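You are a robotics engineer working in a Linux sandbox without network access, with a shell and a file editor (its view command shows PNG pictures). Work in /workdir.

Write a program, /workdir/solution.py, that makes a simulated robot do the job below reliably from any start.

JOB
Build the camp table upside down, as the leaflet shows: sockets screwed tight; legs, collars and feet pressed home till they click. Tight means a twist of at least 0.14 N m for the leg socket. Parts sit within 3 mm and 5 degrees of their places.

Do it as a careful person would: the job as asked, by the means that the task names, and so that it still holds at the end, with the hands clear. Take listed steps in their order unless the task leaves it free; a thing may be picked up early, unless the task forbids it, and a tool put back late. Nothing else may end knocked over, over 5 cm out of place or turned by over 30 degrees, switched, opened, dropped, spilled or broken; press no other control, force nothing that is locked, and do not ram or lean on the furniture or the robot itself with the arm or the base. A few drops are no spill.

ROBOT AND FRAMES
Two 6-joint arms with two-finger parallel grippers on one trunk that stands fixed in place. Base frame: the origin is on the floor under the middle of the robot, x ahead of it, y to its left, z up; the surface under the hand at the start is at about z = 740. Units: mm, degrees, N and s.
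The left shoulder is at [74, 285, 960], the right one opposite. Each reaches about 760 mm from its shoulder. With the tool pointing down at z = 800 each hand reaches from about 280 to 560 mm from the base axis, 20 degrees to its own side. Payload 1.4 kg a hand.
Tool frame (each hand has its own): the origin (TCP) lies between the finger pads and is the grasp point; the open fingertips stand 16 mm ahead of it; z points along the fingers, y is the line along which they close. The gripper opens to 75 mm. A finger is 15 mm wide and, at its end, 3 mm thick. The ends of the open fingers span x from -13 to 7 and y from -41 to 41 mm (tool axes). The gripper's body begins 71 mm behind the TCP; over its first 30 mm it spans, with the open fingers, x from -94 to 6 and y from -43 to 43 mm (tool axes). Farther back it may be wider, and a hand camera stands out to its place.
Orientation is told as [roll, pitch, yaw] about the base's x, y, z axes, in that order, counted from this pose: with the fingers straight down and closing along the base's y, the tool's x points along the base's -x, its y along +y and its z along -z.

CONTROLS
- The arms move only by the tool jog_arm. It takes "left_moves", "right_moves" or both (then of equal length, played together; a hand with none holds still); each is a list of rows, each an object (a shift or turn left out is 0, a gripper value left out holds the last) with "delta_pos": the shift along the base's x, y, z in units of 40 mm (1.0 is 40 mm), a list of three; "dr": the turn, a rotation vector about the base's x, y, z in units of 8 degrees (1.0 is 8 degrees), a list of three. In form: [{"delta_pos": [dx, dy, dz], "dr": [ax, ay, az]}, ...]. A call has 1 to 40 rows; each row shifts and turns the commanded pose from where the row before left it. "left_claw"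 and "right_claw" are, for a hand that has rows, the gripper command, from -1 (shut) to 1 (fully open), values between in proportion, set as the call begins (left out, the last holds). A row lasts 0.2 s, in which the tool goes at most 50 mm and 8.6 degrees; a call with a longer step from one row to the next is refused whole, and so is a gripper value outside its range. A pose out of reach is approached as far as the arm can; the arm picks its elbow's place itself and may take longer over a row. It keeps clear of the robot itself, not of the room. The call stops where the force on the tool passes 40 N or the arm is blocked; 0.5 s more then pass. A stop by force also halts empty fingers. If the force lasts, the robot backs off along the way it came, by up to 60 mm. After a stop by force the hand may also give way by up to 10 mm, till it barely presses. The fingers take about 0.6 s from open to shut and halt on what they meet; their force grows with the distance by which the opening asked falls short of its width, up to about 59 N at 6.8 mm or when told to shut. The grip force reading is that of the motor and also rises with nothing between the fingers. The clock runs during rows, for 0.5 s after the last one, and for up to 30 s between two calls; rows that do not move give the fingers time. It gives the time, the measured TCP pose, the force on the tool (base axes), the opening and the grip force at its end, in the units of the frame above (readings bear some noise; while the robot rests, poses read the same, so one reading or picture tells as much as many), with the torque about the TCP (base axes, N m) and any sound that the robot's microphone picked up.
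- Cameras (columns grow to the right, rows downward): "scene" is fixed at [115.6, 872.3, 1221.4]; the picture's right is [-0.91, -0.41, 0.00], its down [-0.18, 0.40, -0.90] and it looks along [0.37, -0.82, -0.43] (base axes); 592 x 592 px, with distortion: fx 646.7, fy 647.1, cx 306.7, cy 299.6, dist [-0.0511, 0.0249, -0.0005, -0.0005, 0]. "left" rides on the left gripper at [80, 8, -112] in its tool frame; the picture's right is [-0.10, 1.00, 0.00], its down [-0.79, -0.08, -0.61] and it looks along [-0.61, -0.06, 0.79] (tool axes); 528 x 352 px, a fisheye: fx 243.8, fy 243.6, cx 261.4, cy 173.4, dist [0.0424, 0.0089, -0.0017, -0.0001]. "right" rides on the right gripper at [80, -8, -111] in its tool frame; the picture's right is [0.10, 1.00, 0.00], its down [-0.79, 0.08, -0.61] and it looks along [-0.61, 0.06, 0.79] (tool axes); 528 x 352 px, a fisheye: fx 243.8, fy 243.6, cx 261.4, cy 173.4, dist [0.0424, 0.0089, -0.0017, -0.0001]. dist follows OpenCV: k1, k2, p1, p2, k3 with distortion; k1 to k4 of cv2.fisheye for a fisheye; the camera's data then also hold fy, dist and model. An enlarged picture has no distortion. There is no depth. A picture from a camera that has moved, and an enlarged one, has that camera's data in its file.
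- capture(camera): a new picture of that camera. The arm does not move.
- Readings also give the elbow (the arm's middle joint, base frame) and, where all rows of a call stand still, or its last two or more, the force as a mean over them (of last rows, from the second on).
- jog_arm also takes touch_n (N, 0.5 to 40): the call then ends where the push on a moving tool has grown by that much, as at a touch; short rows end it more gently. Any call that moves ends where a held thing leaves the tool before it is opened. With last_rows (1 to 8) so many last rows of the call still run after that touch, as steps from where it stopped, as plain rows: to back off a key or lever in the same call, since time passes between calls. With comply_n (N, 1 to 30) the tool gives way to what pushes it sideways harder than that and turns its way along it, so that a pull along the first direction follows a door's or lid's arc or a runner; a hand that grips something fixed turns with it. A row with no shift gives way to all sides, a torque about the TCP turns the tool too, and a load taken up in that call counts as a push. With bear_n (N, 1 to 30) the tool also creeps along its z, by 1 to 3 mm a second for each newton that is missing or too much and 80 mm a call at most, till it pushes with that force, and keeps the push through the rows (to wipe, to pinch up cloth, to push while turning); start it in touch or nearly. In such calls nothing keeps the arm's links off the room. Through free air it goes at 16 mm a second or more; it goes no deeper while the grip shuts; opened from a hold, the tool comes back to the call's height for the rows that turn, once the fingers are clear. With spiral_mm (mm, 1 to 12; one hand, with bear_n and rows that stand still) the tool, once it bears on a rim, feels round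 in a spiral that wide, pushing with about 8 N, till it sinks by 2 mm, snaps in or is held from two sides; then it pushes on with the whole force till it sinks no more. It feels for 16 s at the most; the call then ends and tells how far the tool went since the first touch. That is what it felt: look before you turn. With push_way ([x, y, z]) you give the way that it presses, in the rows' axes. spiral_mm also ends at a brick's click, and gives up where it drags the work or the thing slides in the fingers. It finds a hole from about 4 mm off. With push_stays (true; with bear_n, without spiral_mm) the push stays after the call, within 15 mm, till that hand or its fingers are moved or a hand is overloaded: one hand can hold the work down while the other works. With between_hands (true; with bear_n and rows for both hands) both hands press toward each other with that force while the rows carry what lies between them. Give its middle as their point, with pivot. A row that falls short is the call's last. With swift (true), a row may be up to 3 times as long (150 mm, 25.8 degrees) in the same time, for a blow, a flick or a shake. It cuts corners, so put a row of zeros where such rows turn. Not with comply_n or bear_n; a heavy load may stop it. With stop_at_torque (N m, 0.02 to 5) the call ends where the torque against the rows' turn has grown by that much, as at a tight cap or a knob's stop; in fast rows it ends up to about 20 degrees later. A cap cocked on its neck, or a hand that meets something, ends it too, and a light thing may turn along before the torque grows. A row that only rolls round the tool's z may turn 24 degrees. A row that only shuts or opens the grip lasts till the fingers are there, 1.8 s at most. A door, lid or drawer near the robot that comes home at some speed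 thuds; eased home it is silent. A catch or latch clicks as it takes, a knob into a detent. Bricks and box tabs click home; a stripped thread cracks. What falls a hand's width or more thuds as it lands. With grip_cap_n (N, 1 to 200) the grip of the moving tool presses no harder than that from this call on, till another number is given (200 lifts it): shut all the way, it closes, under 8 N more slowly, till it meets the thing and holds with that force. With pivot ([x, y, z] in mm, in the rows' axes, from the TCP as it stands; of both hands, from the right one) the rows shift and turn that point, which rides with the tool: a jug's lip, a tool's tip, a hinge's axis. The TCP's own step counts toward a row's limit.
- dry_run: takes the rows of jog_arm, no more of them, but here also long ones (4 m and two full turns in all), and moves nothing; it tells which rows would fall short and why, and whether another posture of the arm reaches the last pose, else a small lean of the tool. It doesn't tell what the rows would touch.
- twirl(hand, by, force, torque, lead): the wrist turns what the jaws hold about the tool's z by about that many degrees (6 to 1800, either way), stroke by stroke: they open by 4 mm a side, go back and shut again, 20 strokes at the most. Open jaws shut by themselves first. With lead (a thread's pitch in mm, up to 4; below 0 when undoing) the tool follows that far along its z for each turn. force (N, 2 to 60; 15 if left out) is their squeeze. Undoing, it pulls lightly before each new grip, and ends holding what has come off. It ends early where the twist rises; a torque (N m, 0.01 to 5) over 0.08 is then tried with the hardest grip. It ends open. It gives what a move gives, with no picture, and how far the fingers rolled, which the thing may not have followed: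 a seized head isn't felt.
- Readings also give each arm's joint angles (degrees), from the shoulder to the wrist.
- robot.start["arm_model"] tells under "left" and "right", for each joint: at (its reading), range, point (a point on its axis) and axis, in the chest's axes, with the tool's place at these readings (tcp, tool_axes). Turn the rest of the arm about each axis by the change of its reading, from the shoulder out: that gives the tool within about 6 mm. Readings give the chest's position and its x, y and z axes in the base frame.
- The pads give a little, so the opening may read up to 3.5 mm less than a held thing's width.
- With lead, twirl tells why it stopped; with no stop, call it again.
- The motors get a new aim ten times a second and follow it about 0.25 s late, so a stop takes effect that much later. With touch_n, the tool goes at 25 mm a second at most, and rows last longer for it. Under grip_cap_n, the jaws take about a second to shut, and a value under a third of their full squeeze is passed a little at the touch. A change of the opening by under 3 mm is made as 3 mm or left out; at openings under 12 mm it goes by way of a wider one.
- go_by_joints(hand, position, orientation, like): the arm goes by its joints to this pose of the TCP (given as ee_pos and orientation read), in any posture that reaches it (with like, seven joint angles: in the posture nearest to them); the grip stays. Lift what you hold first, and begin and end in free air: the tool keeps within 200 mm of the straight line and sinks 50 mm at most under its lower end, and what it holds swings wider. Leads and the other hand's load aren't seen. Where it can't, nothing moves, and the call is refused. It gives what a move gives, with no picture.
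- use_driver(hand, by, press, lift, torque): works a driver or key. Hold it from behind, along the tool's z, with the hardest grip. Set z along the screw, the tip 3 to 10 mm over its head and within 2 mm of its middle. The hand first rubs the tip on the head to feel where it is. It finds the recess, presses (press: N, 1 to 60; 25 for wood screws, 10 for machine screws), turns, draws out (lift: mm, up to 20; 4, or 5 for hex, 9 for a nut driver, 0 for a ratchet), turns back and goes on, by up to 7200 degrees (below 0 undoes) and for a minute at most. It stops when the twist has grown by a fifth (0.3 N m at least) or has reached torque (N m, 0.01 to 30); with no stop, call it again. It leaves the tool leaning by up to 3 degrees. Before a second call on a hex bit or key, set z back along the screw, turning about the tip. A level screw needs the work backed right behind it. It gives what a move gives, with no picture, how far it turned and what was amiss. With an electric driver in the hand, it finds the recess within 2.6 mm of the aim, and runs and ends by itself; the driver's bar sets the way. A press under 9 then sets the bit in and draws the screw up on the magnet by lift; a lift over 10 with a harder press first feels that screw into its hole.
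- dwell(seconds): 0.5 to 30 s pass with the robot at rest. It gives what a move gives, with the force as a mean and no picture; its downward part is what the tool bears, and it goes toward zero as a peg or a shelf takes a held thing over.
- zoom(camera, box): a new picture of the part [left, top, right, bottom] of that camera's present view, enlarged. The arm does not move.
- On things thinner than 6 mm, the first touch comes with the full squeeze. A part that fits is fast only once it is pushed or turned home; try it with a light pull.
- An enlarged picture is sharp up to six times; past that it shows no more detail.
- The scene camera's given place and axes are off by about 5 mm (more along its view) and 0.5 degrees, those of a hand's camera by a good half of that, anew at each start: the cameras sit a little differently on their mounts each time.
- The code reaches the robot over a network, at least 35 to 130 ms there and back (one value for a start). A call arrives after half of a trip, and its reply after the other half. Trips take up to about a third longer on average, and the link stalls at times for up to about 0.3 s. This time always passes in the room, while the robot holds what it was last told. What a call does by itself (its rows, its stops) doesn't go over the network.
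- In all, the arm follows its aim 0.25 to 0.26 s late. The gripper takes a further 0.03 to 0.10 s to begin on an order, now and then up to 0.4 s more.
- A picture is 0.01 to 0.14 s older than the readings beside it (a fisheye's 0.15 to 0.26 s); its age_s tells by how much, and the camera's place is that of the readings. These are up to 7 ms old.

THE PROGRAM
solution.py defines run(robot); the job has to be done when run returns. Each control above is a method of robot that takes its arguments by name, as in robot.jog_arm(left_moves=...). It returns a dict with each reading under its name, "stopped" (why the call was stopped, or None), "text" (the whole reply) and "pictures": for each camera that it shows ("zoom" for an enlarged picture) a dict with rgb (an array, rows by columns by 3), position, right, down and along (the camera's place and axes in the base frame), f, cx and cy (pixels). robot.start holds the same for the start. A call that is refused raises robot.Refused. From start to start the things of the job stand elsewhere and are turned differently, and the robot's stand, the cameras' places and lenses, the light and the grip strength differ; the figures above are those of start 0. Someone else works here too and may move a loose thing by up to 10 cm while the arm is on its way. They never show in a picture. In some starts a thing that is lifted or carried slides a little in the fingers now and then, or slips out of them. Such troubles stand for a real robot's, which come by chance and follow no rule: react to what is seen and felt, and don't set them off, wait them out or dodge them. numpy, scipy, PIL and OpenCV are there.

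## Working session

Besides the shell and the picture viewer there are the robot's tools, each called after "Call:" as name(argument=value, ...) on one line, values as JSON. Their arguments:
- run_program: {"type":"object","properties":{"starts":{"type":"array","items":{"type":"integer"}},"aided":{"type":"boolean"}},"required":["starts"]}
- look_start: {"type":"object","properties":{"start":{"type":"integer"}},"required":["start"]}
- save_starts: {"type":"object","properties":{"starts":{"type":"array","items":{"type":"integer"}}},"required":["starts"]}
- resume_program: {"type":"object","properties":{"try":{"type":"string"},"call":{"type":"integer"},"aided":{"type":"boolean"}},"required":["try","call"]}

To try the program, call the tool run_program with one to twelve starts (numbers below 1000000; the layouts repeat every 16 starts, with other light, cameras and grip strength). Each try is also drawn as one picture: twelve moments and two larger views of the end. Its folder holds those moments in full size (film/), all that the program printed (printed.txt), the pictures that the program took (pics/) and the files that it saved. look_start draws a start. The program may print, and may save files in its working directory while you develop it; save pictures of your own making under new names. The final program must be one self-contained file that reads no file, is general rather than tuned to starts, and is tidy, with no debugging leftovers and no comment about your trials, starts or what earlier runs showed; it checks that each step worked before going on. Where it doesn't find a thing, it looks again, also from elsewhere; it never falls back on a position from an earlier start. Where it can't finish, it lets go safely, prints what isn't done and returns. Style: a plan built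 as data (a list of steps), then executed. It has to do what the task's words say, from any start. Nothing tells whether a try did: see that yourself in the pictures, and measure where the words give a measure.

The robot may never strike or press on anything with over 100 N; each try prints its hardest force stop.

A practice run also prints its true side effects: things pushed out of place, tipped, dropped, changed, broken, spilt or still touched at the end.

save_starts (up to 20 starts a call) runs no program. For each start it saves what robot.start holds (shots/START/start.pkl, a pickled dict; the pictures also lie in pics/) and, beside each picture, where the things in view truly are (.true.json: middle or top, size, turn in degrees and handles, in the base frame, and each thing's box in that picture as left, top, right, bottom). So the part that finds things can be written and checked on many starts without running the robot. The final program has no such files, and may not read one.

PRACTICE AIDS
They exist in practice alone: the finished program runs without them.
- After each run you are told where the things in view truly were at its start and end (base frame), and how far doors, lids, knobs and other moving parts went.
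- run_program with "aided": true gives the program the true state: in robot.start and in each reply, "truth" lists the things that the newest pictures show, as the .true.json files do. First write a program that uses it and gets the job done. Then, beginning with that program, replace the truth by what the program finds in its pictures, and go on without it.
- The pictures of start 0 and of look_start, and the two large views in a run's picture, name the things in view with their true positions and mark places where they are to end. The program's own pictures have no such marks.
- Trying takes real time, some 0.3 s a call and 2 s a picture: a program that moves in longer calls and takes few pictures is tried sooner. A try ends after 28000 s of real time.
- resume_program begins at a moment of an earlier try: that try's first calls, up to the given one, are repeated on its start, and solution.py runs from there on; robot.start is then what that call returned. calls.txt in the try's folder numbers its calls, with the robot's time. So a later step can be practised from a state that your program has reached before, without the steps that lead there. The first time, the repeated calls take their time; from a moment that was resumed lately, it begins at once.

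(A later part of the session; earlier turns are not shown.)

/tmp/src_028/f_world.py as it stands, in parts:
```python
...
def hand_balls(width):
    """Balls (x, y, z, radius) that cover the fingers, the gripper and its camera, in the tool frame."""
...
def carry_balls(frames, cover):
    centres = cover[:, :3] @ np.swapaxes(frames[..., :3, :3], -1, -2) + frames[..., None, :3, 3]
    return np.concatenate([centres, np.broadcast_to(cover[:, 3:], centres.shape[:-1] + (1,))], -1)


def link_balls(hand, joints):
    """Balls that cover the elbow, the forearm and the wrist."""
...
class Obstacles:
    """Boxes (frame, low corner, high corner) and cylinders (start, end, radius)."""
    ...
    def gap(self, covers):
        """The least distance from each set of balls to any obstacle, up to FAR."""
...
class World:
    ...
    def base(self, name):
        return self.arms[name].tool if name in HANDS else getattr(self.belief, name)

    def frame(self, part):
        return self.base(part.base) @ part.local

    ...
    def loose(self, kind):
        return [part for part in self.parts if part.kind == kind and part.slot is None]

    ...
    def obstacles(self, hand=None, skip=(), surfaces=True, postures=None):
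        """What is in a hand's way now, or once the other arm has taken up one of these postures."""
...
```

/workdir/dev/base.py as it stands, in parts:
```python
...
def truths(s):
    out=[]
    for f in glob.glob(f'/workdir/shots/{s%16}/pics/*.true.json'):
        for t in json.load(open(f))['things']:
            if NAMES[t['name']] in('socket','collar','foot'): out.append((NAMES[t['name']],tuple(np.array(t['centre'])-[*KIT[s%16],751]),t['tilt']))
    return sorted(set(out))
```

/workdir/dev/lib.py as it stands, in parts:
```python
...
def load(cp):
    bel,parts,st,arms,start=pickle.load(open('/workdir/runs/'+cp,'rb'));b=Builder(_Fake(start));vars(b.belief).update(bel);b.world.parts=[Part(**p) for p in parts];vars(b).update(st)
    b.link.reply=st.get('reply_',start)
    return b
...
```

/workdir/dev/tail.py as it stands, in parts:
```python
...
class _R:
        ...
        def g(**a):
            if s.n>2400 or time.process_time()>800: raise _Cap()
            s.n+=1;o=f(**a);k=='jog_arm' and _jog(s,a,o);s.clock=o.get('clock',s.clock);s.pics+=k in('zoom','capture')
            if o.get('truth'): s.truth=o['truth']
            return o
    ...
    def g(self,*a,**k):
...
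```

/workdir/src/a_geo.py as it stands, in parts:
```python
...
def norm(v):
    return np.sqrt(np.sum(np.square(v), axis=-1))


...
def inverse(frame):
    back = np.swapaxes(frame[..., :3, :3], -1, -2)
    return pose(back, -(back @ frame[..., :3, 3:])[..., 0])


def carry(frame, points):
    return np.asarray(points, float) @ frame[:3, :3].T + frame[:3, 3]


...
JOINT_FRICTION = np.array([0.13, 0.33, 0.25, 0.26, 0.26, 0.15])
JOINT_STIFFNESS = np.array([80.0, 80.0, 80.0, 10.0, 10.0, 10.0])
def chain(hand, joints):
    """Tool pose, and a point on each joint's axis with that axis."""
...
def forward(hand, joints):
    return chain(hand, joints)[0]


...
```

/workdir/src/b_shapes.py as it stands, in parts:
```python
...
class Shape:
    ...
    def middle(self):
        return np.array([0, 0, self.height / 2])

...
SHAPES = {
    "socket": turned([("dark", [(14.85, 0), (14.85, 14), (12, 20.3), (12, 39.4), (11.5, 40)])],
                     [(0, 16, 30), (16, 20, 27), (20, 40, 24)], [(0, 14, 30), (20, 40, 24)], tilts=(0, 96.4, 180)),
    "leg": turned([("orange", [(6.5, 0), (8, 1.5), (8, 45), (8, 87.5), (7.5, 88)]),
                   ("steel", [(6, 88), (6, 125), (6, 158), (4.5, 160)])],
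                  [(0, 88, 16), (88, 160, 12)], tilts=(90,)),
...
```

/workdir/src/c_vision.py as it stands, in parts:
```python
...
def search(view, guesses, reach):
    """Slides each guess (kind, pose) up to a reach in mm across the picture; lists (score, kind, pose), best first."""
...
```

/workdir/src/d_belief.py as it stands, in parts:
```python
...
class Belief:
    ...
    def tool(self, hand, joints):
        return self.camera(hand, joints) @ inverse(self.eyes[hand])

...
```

```bash
cd /workdir; W=230 dev/o 028_start35 253 276 all | grep -v identify | head -60; awk '$1>=254 && $1<=264' runs/028_start35/jog.txt
```

```text
[253 557] CHECKPOINT cp02 pics 120 cpu 226
[253 557] perform socket/0
[253 557] screw socket/0
[253 557] deliver socket/0
[253 557] route socket [ 364. -328.4 766. ] [M(right ga60+ w24 [-8.2 0. 39.1] S[ 558.4 -116.5 757.8]t0)] 0s
[253 557] grasp <socket board None> M(right ga60+ w24 [-8.2 0. 39.1] S[ 558.4 -116.5 757.8]t0)
[254 559] . grip [ 298.9 -239.5 1050.5] lag [-0. -0.4 -0.2 1.2 -0.5 1. ] F [ 0.1 0.1 -0.1] Mz 0.01 w 37.4
[257 568] obs r True tool/top moved [-0. -0.2 0.4 0.8 1.3 0.2] top [ -1.5 476.5 15.2] board [ 1.8 486.6 13.1 751.6]
[257 568] remeasure right <socket board None>
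[258 568] refit socket [ 358.8 -329. 766. ] tilt 96.4 q0.87 v1.0 moved [ 0.3 -0.2 2. -4.7 -0.7 0.1]
[258 568] = True
[260 572] . slide [ 357.3 -354.2 777.2] lag [ 0.2 -0.3 0.3 -1.7 5.6 -5.2] F [-0.3 -2.4 6.1] Mz -0.04 w 37.7
[261 573] SETBACK something is in the right hand's way
[261 573] FAILED _perform2 socket/0 something is in the right hand's way
[261 573] recover
[261 573] free_hand right
[262 574] . ease [ 357.2 -354.1 777.2] lag [ 0. 0. 0. 0.1 -0.1 0. ] F [-1.7 -2.9 4.8] Mz -0.03 w 37.7
[263 575] . grip [ 357.1 -354. 777.2] lag [ 0. 0. 0. 0.2 -0.2 0. ] F [-1.2 -1.9 4.7] Mz -0.04 w 37.7
[264 577] CHECKPOINT cp03 pics 122 cpu 228
[264 577] perform socket/2
[264 577] screw socket/2
[264 577] deliver socket/2
[264 577] route socket [ 358.8 -329. 766. ] [M(right ga60+ w24 [-8.2 0. 39.1] S[ 388.1 -112.6 757.6]t0)] 0s
[264 577] grasp <socket board None> M(right ga60+ w24 [-8.2 0. 39.1] S[ 388.1 -112.6 757.6]t0)
[265 578] . grip [ 353.9 -370.4 800.2] lag [-0.1 0.7 -0.5 -0.4 -4.4 6.1] F [-0.3 0. 0. ] Mz -0.01 w 37.4
[267 580] obs r True tool/top moved [-0. -0. 0.1 0.2 0.3 -0.1] top [ -1.5 476.4 15. ] board [ 1.8 486.6 13.1 751.6]
[267 580] remeasure right <socket board None>
[268 580] refit socket [ 358.7 -329. 765.9] tilt 96.5 q0.87 v1.0 moved [ 0.2 0. 0. 0.1 -0. -0. ]
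[268 580] = True
[270 583] . slide [ 356.1 -353.9 777.7] lag [-0. -0.2 0.9 -0.6 5.3 -5.8] F [-0.7 -3.3 7.1] Mz 0.0 w 37.7
[271 584] SETBACK something is in the right hand's way
[271 584] FAILED _perform2 socket/2 something is in the right hand's way
[271 584] recover
[271 584] free_hand right
[272 585] . ease [ 355.1 -353.4 777. ] lag [ 0. 0. 0. 0.1 -0.1 0. ] F [-0.9 -3.6 4.9] Mz 0.0 w 37.7
[273 587] . grip [ 355.1 -353.2 777. ] lag [ 0. 0. 0. 0.1 -0.3 0. ] F [-0.9 -1.9 4.5] Mz -0.02 w 37.7
[274 588] CHECKPOINT cp04 pics 124 cpu 229
[274 588] perform socket/1
[274 588] screw socket/1
[274 588] deliver socket/1
[274 588] route socket [ 358.7 -329. 765.9] [M(right ga70- w30 [ 8.9 0. 10.7] S[494.3 -13.3 773.9]t96) M(left ga40- w24 [ 6.1 0. 40.6] S[564.8 142.7 757.6]t0)] 2s
[274 588] shift_aside <socket board None> M(right ga70- w30 [ 8.9 0. 10.7] S[494.3 -13.3 773.9]t96)
[274 588] grasp <socket board None> M(right ga70- w30 [ 8.9 0. 10.7] S[494.3 -13.3 773.9]t96)
[275 592] . grip [ 352.6 -369.9 802.4] lag [ 0.2 0.7 -1. -1.1 -4.1 3.6] F [0.7 0.7 0.1] Mz 0.0 w 43.7
254 right call 3 14.02 -3.96 92.33 84.15 85.48 -26.35 14.12 -4.54 92.80 84.21 85.58 -25.64
255 left call 15 1.06 -27.12 82.87 74.15 90.31 -1.47 -0.10 -16.16 65.98 79.38 89.97 -0.19
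256 right call 22 -37.82 38.47 112.83 47.00 57.53 62.00 -38.03 37.59 113.64 46.96 57.93 61.92
259 right call 3 -37.09 41.42 112.80 45.73 56.89 59.93 -37.46 40.54 113.58 46.07 57.40 60.35
260 right call 4 -35.14 43.51 114.94 40.01 56.17 62.31 -36.06 42.25 114.37 42.26 57.07 62.26
261 right call 2 -35.14 43.51 114.94 40.01 56.17 62.31 -36.06 42.25 114.37 42.26 57.07 62.26
262 right call 2 -35.14 43.51 114.94 40.01 56.17 62.31 -36.06 42.24 114.42 42.24 57.06 62.27
263 right call 3 -35.14 43.51 114.94 40.01 56.17 62.31 -36.05 42.22 114.46 42.22 57.06 62.27
264 right call 5 -38.69 39.58 111.06 49.18 57.68 58.30 -38.74 39.70 111.80 48.87 57.60 58.53
```

```bash
cd /workdir; cat > dev/t24.py <<'EOF'
exec(open('/workdir/dev/base.py').read())
b=load('028_start35/cp03.pkl');W=b.world;h='right'
q=np.array([-36.06,42.25,114.37,42.26,57.07,62.26]);c=np.array([-35.14,43.51,114.94,40.01,56.17,62.31])
T=W.belief.tool(h,q);print(T.round(2))
hb=hand_balls(38);C=np.vstack([carry_balls(T,hb),link_balls(h,q)]);O=W.obstacles(h);g=O.gap(C[:,None])
for k in np.argsort(g)[:6]: print('   ',g[k].round(1),C[k].round(),hb[k].round() if k<len(hb) else 'link')
print(link_balls(h,q).round())
tau=np.radians(c-q)*JOINT_STIFFNESS;print('tau',tau)
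_,P,A=chain(h,q)
# contact point search
best=[]
for p in np.vstack([C[:,:3]]):
    J=np.cross(A,(p-P)/1000);f,res,*_=np.linalg.lstsq(J/np.sqrt(JOINT_STIFFNESS)[:,None],tau/np.sqrt(JOINT_STIFFNESS),rcond=None);best.append((res[0],p.round(),carry(inverse(T),p).round(),f.round(1)))
for x in sorted(best,key=lambda x:x[0])[:6]: print(x)
print([(p.kind,W.middle(p).round()) for p in W.parts if norm(W.middle(p)-T[:3,3])<200])
print(truths(35))
EOF
OMP_NUM_THREADS=1 python dev/t24.py; ls runs/028_start35/dbg | grep -E "^02(5|6|7)"; ls runs/028_start35/pics | sed -n 118,126p
```

```text
[[   0.14    0.98    0.1   357.36]
 [   0.8    -0.17    0.58 -354.2 ]
 [   0.59   -0.     -0.81  777.19]
 [   0.      0.      0.      1.  ]]
    4.2 [ 340. -343.  764.    0.] [ -1. -19.  16.   0.]
    4.2 [ 341. -339.  766.    0.] [  3. -19.  16.   0.]
    4.5 [ 339. -346.  761.    0.] [ -6. -19.  16.   0.]
    4.5 [ 340. -345.  767.    0.] [ -1. -19.  12.   0.]
    4.5 [ 341. -336.  768.    0.] [  7. -19.  16.   0.]
    4.6 [ 339. -348.  765.    0.] [ -5. -19.  12.   0.]
[[ 220. -416. 1155.   48.]
 [ 244. -434. 1115.   48.]
 [ 269. -452. 1075.   48.]
 [ 294. -470. 1035.   48.]
 [ 318. -488.  995.   48.]
 [ 343. -506.  954.   48.]
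 [ 323. -492.  884.   48.]
 [ 371. -526.  864.   48.]]
tau [ 1.28  1.76  0.8  -0.39 -0.16  0.01]
(np.float64(1.7489091665994736e-05), array([ 303., -418.,  803.]), array([-43., -43., -63.]), array([ 2. ,  4.4, -6.5]))
(np.float64(2.8214077565724746e-05), array([ 307., -415.,  793.]), array([-47., -39., -53.]), array([ 2. ,  4.3, -6.5]))
(np.float64(3.989398622448915e-05), array([ 305., -414.,  800.]), array([-42., -41., -58.]), array([ 2. ,  4.5, -6.5]))
(np.float64(9.431635515197887e-05), array([ 313., -408.,  787.]), array([-44., -34., -44.]), array([ 2.2,  4.4, -6.5]))
(np.float64(0.00011654464974126603), array([ 307., -423.,  809.]), array([-43., -38., -71.]), array([ 2.2,  4.4, -6.5]))
(np.float64(0.0001271607014755726), array([ 313., -417.,  781.]), array([-54., -33., -44.]), array([ 2.1,  4.1, -6.6]))
[('foot', array([ 503., -326.,  763.])), ('collar', array([ 455., -373.,  756.])), ('collar', array([ 453., -316.,  756.])), ('collar', array([ 449., -201.,  757.])), ('foot', array([ 406., -378.,  763.])), ('socket', array([ 313., -438.,  755.])), ('socket', array([ 359., -329.,  766.]))]
[('collar', (np.float64(-186.0), np.float64(-128.0), np.float64(-5.0)), 0), ('collar', (np.float64(-45.0), np.float64(-326.0), np.float64(6.0)), 0), ('collar', (np.float64(-45.0), np.float64(-212.0), np.float64(6.0)), 0), ('foot', (np.float64(-94.0), np.float64(-387.0), np.float64(11.0)), 0), ('foot', (np.float64(30.0), np.float64(-212.0), np.float64(11.0)), 0), ('foot', (np.float64(58.0), np.float64(-338.0), np.float64(11.0)), 0), ('socket', (np.float64(-186.0), np.float64(-444.0), np.float64(3.0)), 96), ('socket', (np.float64(-134.0), np.float64(-336.0), np.float64(14.0)), 96), ('socket', (np.float64(69.0), np.float64(-454.0), np.float64(3.0)), 95)]
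0258_refit_socket.jpg
0268_refit_socket.jpg
0278_refit_socket.jpg
088_right.png
089_zoom.json
089_zoom.png
090_zoom.json
090_zoom.png
092_zoom.json
092_zoom.png
093_zoom.json
093_zoom.png
```

```bash
cd /workdir; cat >> dev/t24.py <<'EOF'
p=min(W.loose('socket'),key=lambda p:norm(W.middle(p)-[313,-438,755]));print(W.frame(p))
O=Obstacles([],[(*carry(W.frame(p),[s,e]),r) for s,e,r in SHAPES['socket'].cylinders]);g=O.gap(C[:,None])
for k in np.argsort(g)[:4]: print('   ',g[k].round(1),C[k].round(),hb[k].round() if k<len(hb) else 'link')
EOF
OMP_NUM_THREADS=1 python dev/t24.py | tail -9; grep -n "capture\|zoom" runs/028_start35/calls.txt | awk '{print NR, $0}' | sed -n 118,126p; ls runs/028_start35/pics | grep -E "^12[0-5]"; ls runs/028_start35/film
```

```text
[('collar', (np.float64(-186.0), np.float64(-128.0), np.float64(-5.0)), 0), ('collar', (np.float64(-45.0), np.float64(-326.0), np.float64(6.0)), 0), ('collar', (np.float64(-45.0), np.float64(-212.0), np.float64(6.0)), 0), ('foot', (np.float64(-94.0), np.float64(-387.0), np.float64(11.0)), 0), ('foot', (np.float64(30.0), np.float64(-212.0), np.float64(11.0)), 0), ('foot', (np.float64(58.0), np.float64(-338.0), np.float64(11.0)), 0), ('socket', (np.float64(-186.0), np.float64(-444.0), np.float64(3.0)), 96), ('socket', (np.float64(-134.0), np.float64(-336.0), np.float64(14.0)), 96), ('socket', (np.float64(69.0), np.float64(-454.0), np.float64(3.0)), 95)]
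[[   0.03    0.98   -0.21  317.73]
 [   0.11   -0.21   -0.97 -418.83]
 [  -0.99    0.     -0.12  757.4 ]
 [   0.      0.      0.      1.  ]]
    7.9 [ 313. -417.  781.    2.] [-54. -33. -44.   2.]
    8.4 [ 316. -461.  783.   11.] [-87. -23. -71.  11.]
    8.8 [ 319. -462.  773.    2.] [-94. -19. -63.   2.]
    8.9 [ 306. -433.  780.    2.] [-68. -37. -53.   2.]
118 246:246 550.2 s zoom
119 248:248 551.6 s zoom
120 250:250 553.0 s zoom
121 257:257 568.0 s capture
122 258:258 568.4 s zoom
123 267:267 579.8 s capture
124 268:268 580.1 s zoom
125 277:277 598.2 s capture
126 278:278 598.6 s zoom
1201_left.json
1201_left.png
1202_zoom.json
1202_zoom.png
120_zoom.json
120_zoom.png
1210_left.json
1210_left.png
1211_zoom.json
1211_zoom.png
1214_right.json
1214_right.png
1215_zoom.json
1215_zoom.png
1216_zoom.json
1216_zoom.png
121_zoom.json
121_zoom.png
123_zoom.json
123_zoom.png
1241_right.json
1241_right.png
1242_zoom.json
1242_zoom.png
1249_right.json
1249_right.png
1250_zoom.json
1250_zoom.png
1253_left.json
1253_left.png
1254_zoom.json
1254_zoom.png
1255_zoom.json
1255_zoom.png
00_0s.png
01_56s.png
02_128s.png
03_248s.png
04_392s.png
05_607s.png
06_895s.png
07_1102s.png
08_1359s.png
09_1762s.png
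10_2167s.png
11_2546s.png
```

```bash
cd /workdir; cat > dev/t25.py <<'EOF'
exec(open('/workdir/dev/base.py').read())
import re
for d in sorted(glob.glob(f'/workdir/runs/{sys.argv[1]}*')):
    L=open(d+'/out.txt').read().split('\n');J={}
    for l in open(d+'/jog.txt'):
        w=l.split();J[int(w[0])]=(w[1],np.array(w[4:],float))
    for i,l in enumerate(L):
        m=re.match(r'\[(\d+) .*SETBACK something is in the (\w+)',l)
        if not m: continue
        n=int(m[1]);h=m[2];k=n-1
        while k not in J: k-=1
        cp=next((re.search(r'cp\d\d',x)[0] for x in L[i:] if 'CHECKPOINT' in x),None)
        if not cp: continue
        ctx=next(x for x in L[i::-1] if re.search(r'\] +(grasp|place|screw|confirm|free_hand|gauge|release) ',x))
        wd=float(next(re.search(r' w ([\d.]+)',x)[1] for x in L[i::-1] if re.search(r'\] +\. .* w [\d.]+',x)))
        b=load(d.split('/')[-1]+'/'+cp+'.pkl');W=b.world;c,q=J[k][1][:6],J[k][1][6:];T=W.belief.tool(h,q)
        hb=hand_balls(round(wd));C=np.vstack([carry_balls(T,hb),link_balls(h,q)]);g=W.obstacles(h).gap(C[:,None])
        tau=np.radians(c-q)*JOINT_STIFFNESS;_,P,A=chain(h,q);best=[]
        for j,p in enumerate(C[:,:3]):
            M=np.cross(A,(p-P)/1000)/JOINT_STIFFNESS[:,None]/JOINT_FRICTION[:,None];y=np.radians(c-q)/JOINT_FRICTION;f=np.linalg.lstsq(M,y,rcond=None)[0];best.append((norm(M@f-y)*57.3+max(g[j],0)/10,j,f))
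        r,j,f=min(best,key=lambda x:x[0])
        print(d[-7:],n,ctx.split(']',1)[1].strip()[:75],'| w',wd,'at',C[j,:3].round(),'tool',carry(inverse(T),C[j,:3]).round(),'gap',g[j].round(1),'min',g.min().round(1),'F',f.round(),'res',round(r,1))
EOF
OMP_NUM_THREADS=1 python dev/t25.py 028
```

```text
start35 261 grasp <socket board None> M(right ga60+ w24 [-8.2  0.  39.1] S[ 558.4 -116. | w 37.7 at [ 313. -417.  781.] tool [-54. -33. -44.] gap 7.9 min 4.2 F [ 2.  4. -7.] res 1.9
start35 271 grasp <socket board None> M(right ga60+ w24 [-8.2  0.  39.1] S[ 388.1 -112. | w 37.7 at [ 332. -441.  827.] tool [-44.  -8. -93.] gap 25.0 min 5.3 F [ 4.  5. -6.] res 2.8
start38 1277 place left <collar left None> S[390.4 143.4 881.8]t0 | w 19.2 at [ 391.  184. 1032.] tool [-23.   9. -63.] gap 25.0 min 20.2 F [ 2. -1. -9.] res 4.8
start38 1303 place left <collar left None> S[463.   84.1 757.7]t0 | w 19.6 at [466.  45. 926.] tool [-36. -31. -53.] gap 25.0 min 23.8 F [ -0.  -5. -18.] res 3.0
start38 1408 place left <collar left None> S[370.9  48.2 881.6]t0 | w 19.2 at [381.  50. 957.] tool [ 7.  9. 16.] gap 18.2 min 18.1 F [  5.  -4. -11.] res 6.2
start38 1521 place left <collar left None> S[463.   84.  751.6]t0 | w 19.2 at [473.  82. 960.] tool [-87.  -7. -93.] gap 25.0 min 25.0 F [-4. -2. -0.] res 4.6
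start38 1557 gauge left <collar left None> [<leg top 3>] | w 19.2 at [ 333.  147. 1101.] tool [ -44.    0. -167.] gap 25.0 min 7.5 F [ 8.  0. -4.] res 6.6
start38 1684 gauge left <foot left None> [<leg top 3>] | w 16.4 at [ 391.   93. 1091.] tool [   1.    0. -127.] gap 25.0 min 16.3 F [ 7.  0. -3.] res 9.3
start38 1803 grasp <foot board None> M(left ga50+ w23 [-7.3  0.  25.3] S[590.9   9.6 921 | w 36.4 at [ 257.  159. 1103.] tool [ -56. -216. -398.] gap 25.0 min 6.8 F [16. -9. -4.] res 12.4
start40 288 grasp <socket board None> M(right ga60+ w24 [-8.2  0.  35.2] S[394.7 193.2  | w 38.0 at [ 324. -132.  814.] tool [-73.   8. -93.] gap 25.0 min 5.6 F [  6.   1. -17.] res 6.6
start41 100 grasp <socket board None> M(left ga50- w24 [ 7.3  0.  38.5] S[459.9 231.3 7 | w 38.0 at [288. -96. 951.] tool [ -83.   55. -165.] gap 25.0 min -4.4 F [ 28. -86. -27.] res 28.3
start41 1088 grasp <collar board None> M(left ga50+ w22 [-7.3  0.  18.2] S[309.1 255.7 8 | w 36.0 at [ 276. -176.  959.] tool [ -51.  -17. -246.] gap 25.0 min -2.4 F [ 347. -797.  -74.] res 31.4
```

```bash
cd /workdir; W=420 dev/o 028_start41 94 100 all | head -20; awk '$1>=94 && $1<=100' runs/028_start41/jog.txt; W=420 dev/o 028_start41 1075 1089 all | head -24;  awk '$1>=1080 && $1<=1088' runs/028_start41/jog.txt; W=300 dev/o 028_start40 278 289 all | head -20;  awk '$1>=284 && $1<=288' runs/028_start40/jog.txt; grep -h "fell short\|fall short\|out of reach\|itself" runs/028*/out.txt | cut -c1-400 | sed 's/.*w [0-9.]* //' | cut -c1-150 | sort | uniq -c | sort -rn | head
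```

```text
[94 274] refit socket [ 184.5 -129.9 756.3] tilt 96.7 q0.49 v1.0 moved [ -0.1 0.1 3.2 -42.6 -38.1 -10.7]
[94 274] = True
[96 279] . slide [ 205.9 -105.2 777.3] lag [ -0.1 0.3 0.3 -9.2 -11. -15.3] F [ 0.3 1.1 -0.1] Mz -0.02 w 38.0 left hand out of reach, approached as far as the arm can: row 1 (row 1: the arm would meet the robot's body; short by 7.0 mm and 0.0 degrees)
[97 280] . settle [ 206. -105.2 777.4] lag [ -0.1 0.3 0.3 -9.3 -11. -15.4] F [0.9 0.4 0.5] Mz 0.03 w 38.0 left hand out of reach, approached as far as the arm can: row 1 (row 1: the arm would meet the robot's body; short by 22.0 mm and 0.0 degrees)
[98 280] . settle [ 205.9 -105.2 777.4] lag [ -0.1 0.2 0.2 -6.4 -7.7 -10.7] F [-0.3 0. -1. ] Mz 0.0 w 38.0 left hand out of reach, approached as far as the arm can: row 1 (row 1: the arm would meet the robot's body; short by 15.0 mm and 0.0 degrees)
[99 281] . settle [ 205.9 -105.2 777.4] lag [ -0.1 0.2 0.2 -6.4 -7.7 -10.7] F [0.4 0.1 0. ] Mz -0.01 w 38.0 left hand out of reach, approached as far as the arm can: row 1 (row 1: the arm would meet the robot's body; short by 15.0 mm and 0.0 degrees)
[100 282] SETBACK something is in the left hand's way
[100 282] FAILED _perform2 socket/1 something is in the left hand's way
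[100 282] recover
[100 282] free_hand left
95 left call 10 60.02 37.59 107.41 13.06 47.03 -60.85 59.88 38.53 107.30 12.74 46.98 -61.11
96 left call 4 61.97 41.20 106.59 8.26 47.45 -57.93 60.02 38.59 107.35 12.29 46.89 -60.98
97 left call 2 63.74 44.27 105.80 4.24 48.00 -55.25 60.00 38.58 107.32 12.32 46.89 -61.00
98 left call 2 64.97 46.51 105.02 1.59 48.41 -53.42 60.02 38.57 107.34 12.30 46.89 -60.98
99 left call 2 66.16 48.83 104.03 -0.87 48.84 -51.65 60.02 38.57 107.34 12.30 46.89 -60.98
100 left call 3 61.73 40.42 106.87 8.51 46.95 -58.15 55.20 31.82 107.46 23.25 45.39 -67.72
[1075 2082] CHECKPOINT cp19 pics 362 cpu 563
[1075 2082] perform collar/3
[1075 2082] press collar/3
[1075 2082] deliver collar/3
[1075 2082] route collar [ 334. -281.3 758.1] [M(left ga50+ w22 [-7.3 0. 18.2] S[309.1 255.7 882.7]t0)] 0s
[1075 2082] grasp <collar board None> M(left ga50+ w22 [-7.3 0. 18.2] S[309.1 255.7 882.7]t0)
[1076 2084] . grip [ 293.6 86.9 1050.2] lag [-0.1 -0.2 0.2 0.5 0.5 1.1] F [-0.2 -0.2 0.9] Mz 0.01 w 36.0
[1080 2093] obs l True tool/top moved [ 0.1 -0. -0.2 -1.2 -0.4 0. ] top [-13.8 360.6 109.1] board [ 0.4 376.6 103.3 752.7]
[1080 2093] remeasure left <collar board None>
[1081 2093] refit collar [ 348.5 -323.2 746.1] tilt 0.1 q0.43 v1.0 moved [ 0.1 -0.1 0. 14.4 -41.8 -12. ]
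[1081 2093] = True
[1084 2098] . slide [ 347.7 -320.3 767.2] lag [ 1.2 0.6 -0.2 -1.7 3.6 -9.3] F [-1.9 6.1 2.2] Mz -0.04 w 36.0
[1088 2103] SETBACK something is in the left hand's way
[1088 2103] FAILED _perform2 collar/3 something is in the left hand's way
[1088 2103] recover
[1088 2103] free_hand left
[1089 2104] . ease [ 350.5 -321. 767.4] lag [0. 0. 0. 0.1 0.1 0. ] F [ 1.1 -1.5 -0.3] Mz -0.01 w 36.0
1082 left call 7 71.04 102.62 13.76 8.24 92.77 5.89 65.24 69.21 53.72 2.51 87.59 2.35
1083 left call 2 71.19 102.79 13.76 7.40 92.05 5.49 65.52 69.70 53.06 2.50 87.37 2.04
1084 left call 4 71.13 103.84 13.76 6.96 92.56 6.11 65.66 76.88 40.43 6.60 87.80 2.50
1085 left call 2 70.83 104.37 13.76 7.77 91.69 5.82 65.39 77.77 38.90 7.27 87.16 2.07
1086 left call 2 71.24 104.31 13.76 8.67 92.39 6.43 65.63 77.58 39.47 6.58 87.45 2.24
1087 left call 2 71.14 104.56 13.76 9.59 92.37 6.64 65.57 77.53 39.62 6.49 87.47 2.32
1088 left call 2 70.88 103.23 13.76 6.39 92.63 5.75 65.44 77.24 39.91 6.41 87.59 2.13
[278 621] = -0.00
[278 621] = [ 427.8 -223.2 774.7]
[278 621] release right <socket right None> [ 436.1 -231.5 767.5]
[279 622] . ease [ 426.7 -224.7 775.8] lag [-0. -0.3 -0. 1.3 0.1 -1.2] F [-0.1 0.6 -0.4] Mz -0.05 w 28.7
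[280 623] . grip [ 427.7 -224.7 776.6] lag [-0.1 0.1 -0.1 0.3 0.1 -1.9] F [ 1.5 0.7 -0.1] Mz -0.05 w 43.9
[281 624] route socket [ 422. -217.4 765.3] [M(right ga60+ w24 [-8.2 0. 35.2] S[394.7 193.2 757.2]t0)] 0s
[281 624] grasp <socket board None> M(right ga60+ w24 [-8.2 0. 35.2] S[394.7 193.2 757.2]t0)
[282 626] . grip [ 420.5 -219. 810.9] lag [-0. 0.3 0.5 -0.6 1.6 0.1] F [ 0.3 -0.2 -0.6] Mz 0.04 w 38.0
[284 633] obs r True tool/top moved [-0.2 -0. 0. 0.1 -1.5 0.3] top [ 1.2 482.3 65.1] board [ 0.7 496.8 56.5 751. ]
[284 633] remeasure right <socket board None>
[285 633] refit socket [ 420.9 -215.6 765.5] tilt 96.6 q0.98 v1.0 moved [-0.1 -0.2 1.1 -1. 1.8 0.4]
[285 633] = True
[287 636] . slide [ 412.2 -204.7 785.1] lag [ 2. 0.1 -1.2 -3.1 -0. -13.3] F [ 0. -2.3 9. ] Mz 0.13 w 38.0
[288 637] . settle [ 412.4 -204.6 785.2] lag [ 0. 0.1 0. -0.2 -0.1 -0.1] F [ 0.4 -1.4 9.8] Mz 0.15 w 38.0
[288 637] SETBACK something is in the right hand's way
[288 637] FAILED _perform2 socket/3 something is in the right hand's way
[288 637] recover
[288 637] free_hand right
[289 638] . ease [ 412.6 -204.5 785.2] lag [-0.1 0. 0. -0.2 -0.1 0. ] F [-1. -2.2 8.7] Mz 0.12 w 38.0
286 right call 3 38.67 34.57 127.43 15.88 128.73 -99.22 38.89 33.91 126.48 17.84 127.98 -98.51
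287 right call 4 36.41 38.37 127.07 10.43 127.91 -102.21 36.79 35.96 126.00 14.84 129.33 -102.88
288 right call 2 36.41 38.37 127.07 10.43 127.91 -102.21 36.81 35.99 125.98 14.77 129.41 -102.82
      3 (row 1: the arm would meet the robot's body; short by 15.0 mm and 0.0 degrees)
      2 (row 1: the arm would meet the robot's body; short by 9.0 mm and 7.0 degrees)
      2 (row 1: the arm would meet the robot's body; short by 9.0 mm and 5.0 degrees)
      2 (row 1: the arm would meet the robot's body; short by 17.0 mm and 6.0 degrees)
      2 (row 1: the arm would meet the robot's body; short by 16.0 mm and 7.0 degrees)
      2 (row 1: the arm would meet the robot's body; short by 16.0 mm and 0.0 degrees)
      2 (row 1: the arm would meet the robot's body; short by 15.0 mm and 3.0 degrees)
      2 (row 1: the arm would meet the robot's body; short by 11.0 mm and 1.0 degrees)
      2 (row 1: the arm would meet the other arm; short by 34.0 mm and 5.0 degrees)
      2 (row 1: the arm would meet the other arm; short by 29.0 mm and 4.0 degrees)
```

```bash
cd /workdir; cat > dev/t26.py <<'EOF'
exec(open('/workdir/dev/base.py').read())
import re
O=Obstacles([(np.eye(4), (-100, -440, 800), (170, 440, 880))],[((0,0,0),(0,0,1),1)]);O.FAR=200.
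for d in sorted(glob.glob(f'/workdir/runs/{sys.argv[1]}*')):
    if not os.path.exists(d+'/jog.txt'): continue
    L=open(d+'/out.txt').read().split('\n');J={};last=-9
    for l in open(d+'/jog.txt'):
        w=l.split();J[int(w[0])]=(w[1],np.array(w[4:],float))
    for i,l in enumerate(L):
        m=re.match(r'\[(\d+) .*\. (\w+) .*would meet the (robot|other)',l)
        if not m or int(m[1]) not in J: continue
        n=int(m[1]);h,x=J[n];q=x[6:]
        if n-last<4: last=n;continue
        last=n
        hb=hand_balls(38);C=np.vstack([carry_balls(forward(h,q),hb),link_balls(h,q)]);g=O.gap(C[:,None]);k=g.argmin()
        print(d[-11:],n,m[2],m[3],h,q.round(),forward(h,q)[:3,3].round(),'gap',g[k].round(),C[k].round(),hb[k].round() if k<len(hb) else 'link',re.search(r'short by [\d.]+',l) and re.search(r'short by [\d.]+',l)[0])
EOF
OMP_NUM_THREADS=1 python dev/t26.py 0
```

```text
028_start35 169 follow robot left [ 17. -37. 152.  29.  81. -10.] [259. 220. 902.] gap 44.0 [146. 305. 931.   7.] [  95.   15. -107.    7.] short by 14.0
028_start35 462 follow robot right [ 38. -47. 141.  43.  97.   9.] [ 230. -181.  976.] gap 97.0 [ 225. -159.  960.    0.] [ 7. 22. 16.  0.] short by 11.0
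028_start37 363 follow other right [ 87.  -8.  86.  83. 115.  56.] [ 113.  -39. 1092.] gap 194.0 [ 124.  -57. 1074.    0.] [  7. -22.  16.   0.] short by 9.0
028_start38 1471 press robot right [ 23. -29. 149.  19.  89.   0.] [ 296. -198.  908.] gap 41.0 [ 172. -267.  928.    7.] [  95.  -15. -107.    7.] short by 8.0
028_start41 96 slide robot left [ 60.  39. 107.  12.  47. -61.] [ 203. -119.  783.] gap -5.0 [174. -91. 884.  11.] [-72. -38. -71.  11.] short by 7.0
028_start41 793 follow robot left [ 51. -52. 141.  42.  84.  -1.] [178. 129. 994.] gap 99.0 [166. 112. 979.   0.] [  7. -19.  16.   0.] short by 20.0
028_start41 1447 settle robot left [-24. -66. 135.  71.  64. -27.] [ 180.  292. 1010.] gap 115.0 [182. 269. 994.   0.] [  7. -22.  16.   0.] short by 9.0
028_start41 1455 follow robot left [-23. -65. 135.  70.  64. -26.] [ 183.  293. 1009.] gap 114.0 [185. 270. 993.   0.] [  7. -22.  16.   0.] short by 14.0
028_start41 1463 follow robot left [  9. -59. 133.  79.  91.  -4.] [143. 292. 989.] gap 91.0 [140. 272. 971.   0.] [  7. -22.  16.   0.] short by 2.0
028_start42 1334 follow robot left [ 35. -57. 143.  46. 116.  -8.] [ 248.  264. 1001.] gap 107.0 [109. 302. 994.   7.] [  95.  -15. -107.    7.] short by 9.0
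028_start43 270 follow robot left [ 24. -55. 134.  69.  89.  -7.] [172. 254. 987.] gap 89.0 [163. 235. 969.   0.] [  7. -22.  16.   0.] short by 30.0
028_start43 504 follow robot left [ 10. -53. 144.  51.  81. -19.] [226. 258. 961.] gap 80.0 [220. 238. 942.   0.] [  7. -22.  16.   0.] short by 4.0
```

View /workdir/runs/028_start41/film/11_2629s.png

```text
The path /workdir/runs/028_start41/film/11_2629s.png does not exist. Please provide a valid path.
```

```bash
cd /workdir; ls runs/028_start41/film; cp runs/028_start41/film/11_* /tmp/a.png
```

```text
00_0s.png
01_54s.png
02_128s.png
03_251s.png
04_390s.png
05_604s.png
06_876s.png
07_1098s.png
08_1355s.png
09_1758s.png
10_2177s.png
11_2630s.png
```

View /tmp/a.png

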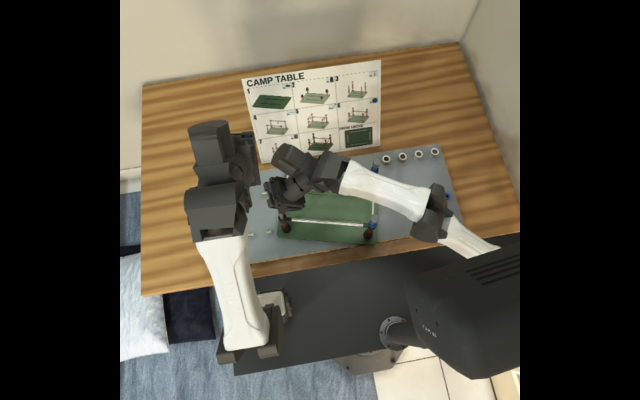

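```bash
cd /workdir; sed -e 's/^O=Obstacles.*/O=Obstacles([],[((60,y,880),(60,y,1000),0) for y in (-300,300)]);O.FAR=200./' dev/t26.py > /tmp/t26.py; OMP_NUM_THREADS=1 python /tmp/t26.py 028
```

```text
028_start35 169 follow robot left [ 17. -37. 152.  29.  81. -10.] [259. 220. 902.] gap 55.0 [120. 285. 935.   7.] [ 103.  -15. -117.    7.] short by 14.0
028_start35 462 follow robot right [ 38. -47. 141.  43.  97.   9.] [ 230. -181.  976.] gap 45.0 [  99. -266.  991.    7.] [ 103.  -15. -117.    7.] short by 11.0
028_start37 363 follow other right [ 87.  -8.  86.  83. 115.  56.] [ 113.  -39. 1092.] gap 174.0 [  59. -315. 1222.   48.] link short by 9.0
028_start38 1471 press robot right [ 23. -29. 149.  19.  89.   0.] [ 296. -198.  908.] gap 96.0 [ 154. -258.  931.    7.] [ 103.   -0. -117.    7.] short by 8.0
028_start41 96 slide robot left [ 60.  39. 107.  12.  47. -61.] [ 203. -119.  783.] gap 200.0 [ 213. -136.  767.    0.] [ 7. 19. 16.  0.] short by 7.0
028_start41 793 follow robot left [ 51. -52. 141.  42.  84.  -1.] [178. 129. 994.] gap 45.0 [ 91. 259. 994.   7.] [ 103.   -0. -117.    7.] short by 20.0
028_start41 1447 settle robot left [-24. -66. 135.  71.  64. -27.] [ 180.  292. 1010.] gap 21.0 [  38.  309. 1013.    7.] [  95.  -15. -107.    7.] short by 9.0
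028_start41 1455 follow robot left [-23. -65. 135.  70.  64. -26.] [ 183.  293. 1009.] gap 19.0 [  40.  309. 1014.    7.] [  95.  -15. -107.    7.] short by 14.0
028_start41 1463 follow robot left [  9. -59. 133.  79.  91.  -4.] [143. 292. 989.] gap 58.0 [   9.  303. 1040.    7.] [  95.  -15. -107.    7.] short by 2.0
028_start42 1334 follow robot left [ 35. -57. 143.  46. 116.  -8.] [ 248.  264. 1001.] gap 30.0 [  96.  301. 1008.    7.] [  91.  -15. -126.    7.] short by 9.0
028_start43 270 follow robot left [ 24. -55. 134.  69.  89.  -7.] [172. 254. 987.] gap 27.0 [  45.  308. 1029.    7.] [  95.  -15. -107.    7.] short by 30.0
028_start43 504 follow robot left [ 10. -53. 144.  51.  81. -19.] [226. 258. 961.] gap 26.0 [ 85. 321. 986.   7.] [ 103.  -15. -117.    7.] short by 4.0
```

```bash
cd /workdir; grep -n "CHECKPOINT" runs/028_start40/out.txt | head -5; cat > dev/t24.py <<'EOF'
exec(open('/workdir/dev/base.py').read())
b=load('028_start40/cp02.pkl');W=b.world;h='right'
q=np.array([36.81,35.99,125.98,14.77,129.41,-102.82]);c=np.array([36.41,38.37,127.07,10.43,127.91,-102.21])
T=W.belief.tool(h,q);print(T.round(2))
hb=hand_balls(38);C=np.vstack([carry_balls(T,hb),link_balls(h,q)]);O=W.obstacles(h);g=O.gap(C[:,None])
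for k in np.argsort(g)[:6]: print('   ',g[k].round(1),C[k].round(),hb[k].round() if k<len(hb) else 'link')
print(link_balls(h,q).round())
tau=np.radians(c-q)*JOINT_STIFFNESS;print('tau',tau)
_,P,A=chain(h,q)
best=[]
for j,p in enumerate(C[:,:3]):
    M=np.cross(A,(p-P)/1000)/JOINT_STIFFNESS[:,None]/JOINT_FRICTION[:,None];y=np.radians(c-q)/JOINT_FRICTION;f=np.linalg.lstsq(M,y,rcond=None)[0];best.append((round(norm(M@f-y)*57.3,1),p.round(),carry(inverse(T),p).round(),f.round(1),g[j].round()))
for x in sorted(best,key=lambda x:x[0])[:12]: print(x)
print([(p.kind,W.middle(p).round()) for p in W.parts if norm(W.middle(p)-T[:3,3])<200])
print(truths(40))
EOF
OMP_NUM_THREADS=1 python dev/t24.py; ls runs/028_start40/pics | grep "^28"
```

```text
114:[115 322] CHECKPOINT cp00 pics 97 cpu 266
240:[259 592] CHECKPOINT cp01 pics 125 cpu 281
279:[291 641] CHECKPOINT cp02 pics 131 cpu 286
390:[415 863] CHECKPOINT cp03 pics 156 cpu 296
485:[490 1044] CHECKPOINT cp04 pics 217 cpu 460
[[   0.58   -0.68    0.44  412.39]
 [  -0.53   -0.73   -0.43 -204.6 ]
 [   0.62    0.02   -0.79  785.17]
 [   0.      0.      0.      1.  ]]
    5.5 [ 411. -229.  777.    0.] [ 7. 19. 16.  0.]
    5.9 [ 408. -227.  775.    0.] [ 3. 19. 16.  0.]
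    5.9 [ 403. -223.  770.    0.] [-6. 19. 16.  0.]
    6.3 [ 406. -225.  772.    0.] [-1. 19. 16.  0.]
    6.6 [ 400. -219.  771.    0.] [-8. 19. 12.  0.]
    7.3 [ 402. -221.  773.    0.] [-5. 19. 12.  0.]
[[ 200. -195. 1174.   48.]
 [ 221. -179. 1131.   48.]
 [ 243. -163. 1088.   48.]
 [ 264. -147. 1045.   48.]
 [ 285. -131. 1002.   48.]
 [ 307. -115.  959.   48.]
 [ 310. -113.  885.   48.]
 [ 360.  -76.  889.   48.]]
tau [-0.56  3.32  1.52 -0.76 -0.26  0.11]
(np.float64(4.3), array([ 333., -141.,  796.]), array([-72.,   8., -71.]), array([  5.7,   0.5, -15.2]), np.float64(25.0))
(np.float64(4.3), array([ 324., -132.,  814.]), array([-72.,   8., -93.]), array([  5.4,   1.4, -16.9]), np.float64(25.0))
(np.float64(4.4), array([ 335., -123.,  787.]), array([-87.,  -8., -71.]), array([  5.8,   2.2, -17.6]), np.float64(25.0))
(np.float64(4.6), array([ 322., -151.,  823.]), array([-58.,  23., -93.]), array([  5.4,  -0.1, -13.9]), np.float64(25.0))
(np.float64(4.6), array([ 243., -163., 1088.]), array([  66.,   92., -331.]), array([  5.2,   2.1, -17.2]), np.float64(25.0))
(np.float64(4.7), array([ 332., -156.,  787.]), array([-71.,  19., -58.]), array([  5.1,  -0.6, -13.4]), np.float64(25.0))
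(np.float64(4.7), array([ 329., -152.,  789.]), array([-74.,  19., -63.]), array([  4.9,  -0.4, -13.9]), np.float64(25.0))
(np.float64(4.7), array([ 221., -179., 1131.]), array([  89.,  119., -367.]), array([  5.4,   2.6, -16.2]), np.float64(25.0))
(np.float64(4.8), array([ 343., -114.,  776.]), array([-94., -19., -63.]), array([  6.3,   3. , -17.9]), np.float64(23.0))
(np.float64(4.8), array([ 344., -130.,  796.]), array([-72.,  -8., -71.]), array([  6.9,   1.6, -15.7]), np.float64(25.0))
(np.float64(4.8), array([ 323., -152.,  797.]), array([-73.,  23., -71.]), array([  4.6,  -0.5, -13.9]), np.float64(25.0))
(np.float64(4.9), array([ 336., -160.,  785.]), array([-68.,  19., -53.]), array([  5.3,  -0.7, -12.9]), np.float64(25.0))
[('stud', array([400., -67., 763.])), ('socket', array([ 421., -216.,  765.])), ('foot', array([ 531., -156.,  762.])), ('collar', array([ 526., -289.,  756.])), ('collar', array([ 465., -142.,  757.])), ('collar', array([ 458., -328.,  756.])), ('collar', array([ 469., -387.,  745.]))]
[('collar', (np.float64(-36.0), np.float64(-198.0), np.float64(6.0)), 0), ('collar', (np.float64(-35.0), np.float64(-442.0), np.float64(-5.0)), 0), ('collar', (np.float64(23.0), np.float64(-344.0), np.float64(6.0)), 0), ('foot', (np.float64(30.0), np.float64(-212.0), np.float64(11.0)), 0), ('foot', (np.float64(67.0), np.float64(-326.0), np.float64(11.0)), 0), ('foot', (np.float64(176.0), np.float64(-293.0), np.float64(0.0)), 0), ('socket', (np.float64(-199.0), np.float64(-186.0), np.float64(2.0)), 99), ('socket', (np.float64(-91.0), np.float64(-276.0), np.float64(14.0)), 96), ('socket', (np.float64(27.0), np.float64(-477.0), np.float64(3.0)), 96)]
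284_zoom.json
284_zoom.png
```

```bash
cd /workdir; grep -n "identify" runs/028_start40/out.txt | grep -E "identify \[ *(2[6-9]|3[0-3])[0-9]\.[0-9]* +-1[0-9][0-9]" | cut -c1-160; grep -E "obs [lr]" runs/028_start40/out.txt | head -12 | cut -c1-170; grep -n "SETBACK" runs/028_start40/out.txt | cut -c1-140 | head; ls shots/8/pics
```

```text
61:[69 174]     identify [ 309.1 -131.4  752.6] ['socket', 'foot'] -> socket [ 297.6 -130.1  752.3] tilt 97 q0.96
88:[93 251]     identify [ 309.9 -144.5  752.7] ['socket', 'foot'] -> socket [ 298.6 -130.9  752.1] tilt 97 q0.95
100:[104 282]     identify [ 308.4 -140.5  751.9] ['socket', 'foot'] -> socket [ 298.1 -129.4  750.1] tilt 97 q0.94
[3 0]   obs l  True tool/top moved [ -1.1  -3.6  -2.9 -15.4   7.5   0.4] top [ -1.8 490.5  49.4] board [ -1.8 487.3  48.2 752.7]
[4 0]   obs r  True tool/top moved [ 2.6 -2.2 -2.2  1.  18.5  7.7] top [ -1.  491.7  46.7] board [ -0.9 488.9  46.9 752.3]
[7 9]   obs l  True tool/top moved [-0.1  0.2 -0.1 -1.1 -1.7 -4.2] top [ -0.6 491.7  46.6] board [ -0.6 489.   46.8 752.2]
[10 14]   obs l  True tool/top moved [ 0.2  0.3  0.1  0.3 -2.1  1.5] top [ -0.6 490.3  48.3] board [ -0.7 487.9  49.3 752.4]
[13 21]   obs l  True tool/top moved [0.6 0.1 0.2 0.8 0.6 0.8] top [ -0.6 490.6  49.1] board [ -0.7 488.4  50.5 752.5]
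[16 26]   obs l  True tool/top moved [-0.  -0.   0.4  0.1  1.2 -0.1] top [ -0.5 491.5  49.4] board [ -0.7 489.7  51.3 751.8]
[20 35]   obs r  True tool/top moved [-0.3 -0.1  0.2  0.4 -7.8 -4.3] top [ -0.3 491.6  50.8] board [ -0.4 489.9  53.3 751.7]
[23 38]   obs r  True tool/top moved [-0.3  0.4 -0.1 -0.6 -5.4 -0.4] top [  0.3 495.4  53.6] board [  0.2 493.7  56.4 750.9]
[26 42]   obs r  True tool/top moved [ 0.2  0.2  0.3 -0.9  0.5 -0.3] top [  0.3 495.4  53.6] board [  0.1 493.8  56.6 750.8]
[29 49]   obs r  True tool/top moved [-0.6  0.5  0.  -1.8 -1.1  1.6] top [  0.2 494.4  53.3] board [  0.1 492.9  56.  749.9]
[32 52]   obs r  True tool/top moved [ 0.   0.   0.2 -0.9  0.2 -0.7] top [  0.4 495.2  54.1] board [  0.4 494.   55.4 749.4]
[53 124]   obs r  True tool/top moved [-0.  -0.2  0.   1.5 -1.8  0.6] top [  0.4 496.   55.3] board [  0.4 494.8  56.8 749.3]
272:[288 637]         SETBACK something is in the right hand's way
418:[428 881]               SETBACK a socket isn't where it should be
513:[504 1071]               SETBACK a socket isn't where it should be
553:[521 1099]               SETBACK a socket isn't where it should be
593:[540 1127]               SETBACK a socket isn't where it should be
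632:[557 1152]               SETBACK a socket isn't where it should be
1044:[932 1754]           SETBACK a foot isn't where it should be
1131:[1014 1841]         SETBACK the foot didn't go on
1226:[1102 1938]         SETBACK the foot didn't go on
000_left.json
000_left.png
000_left.true.json
000_right.json
000_right.png
000_right.true.json
000_scene.json
000_scene.png
000_scene.true.json
```

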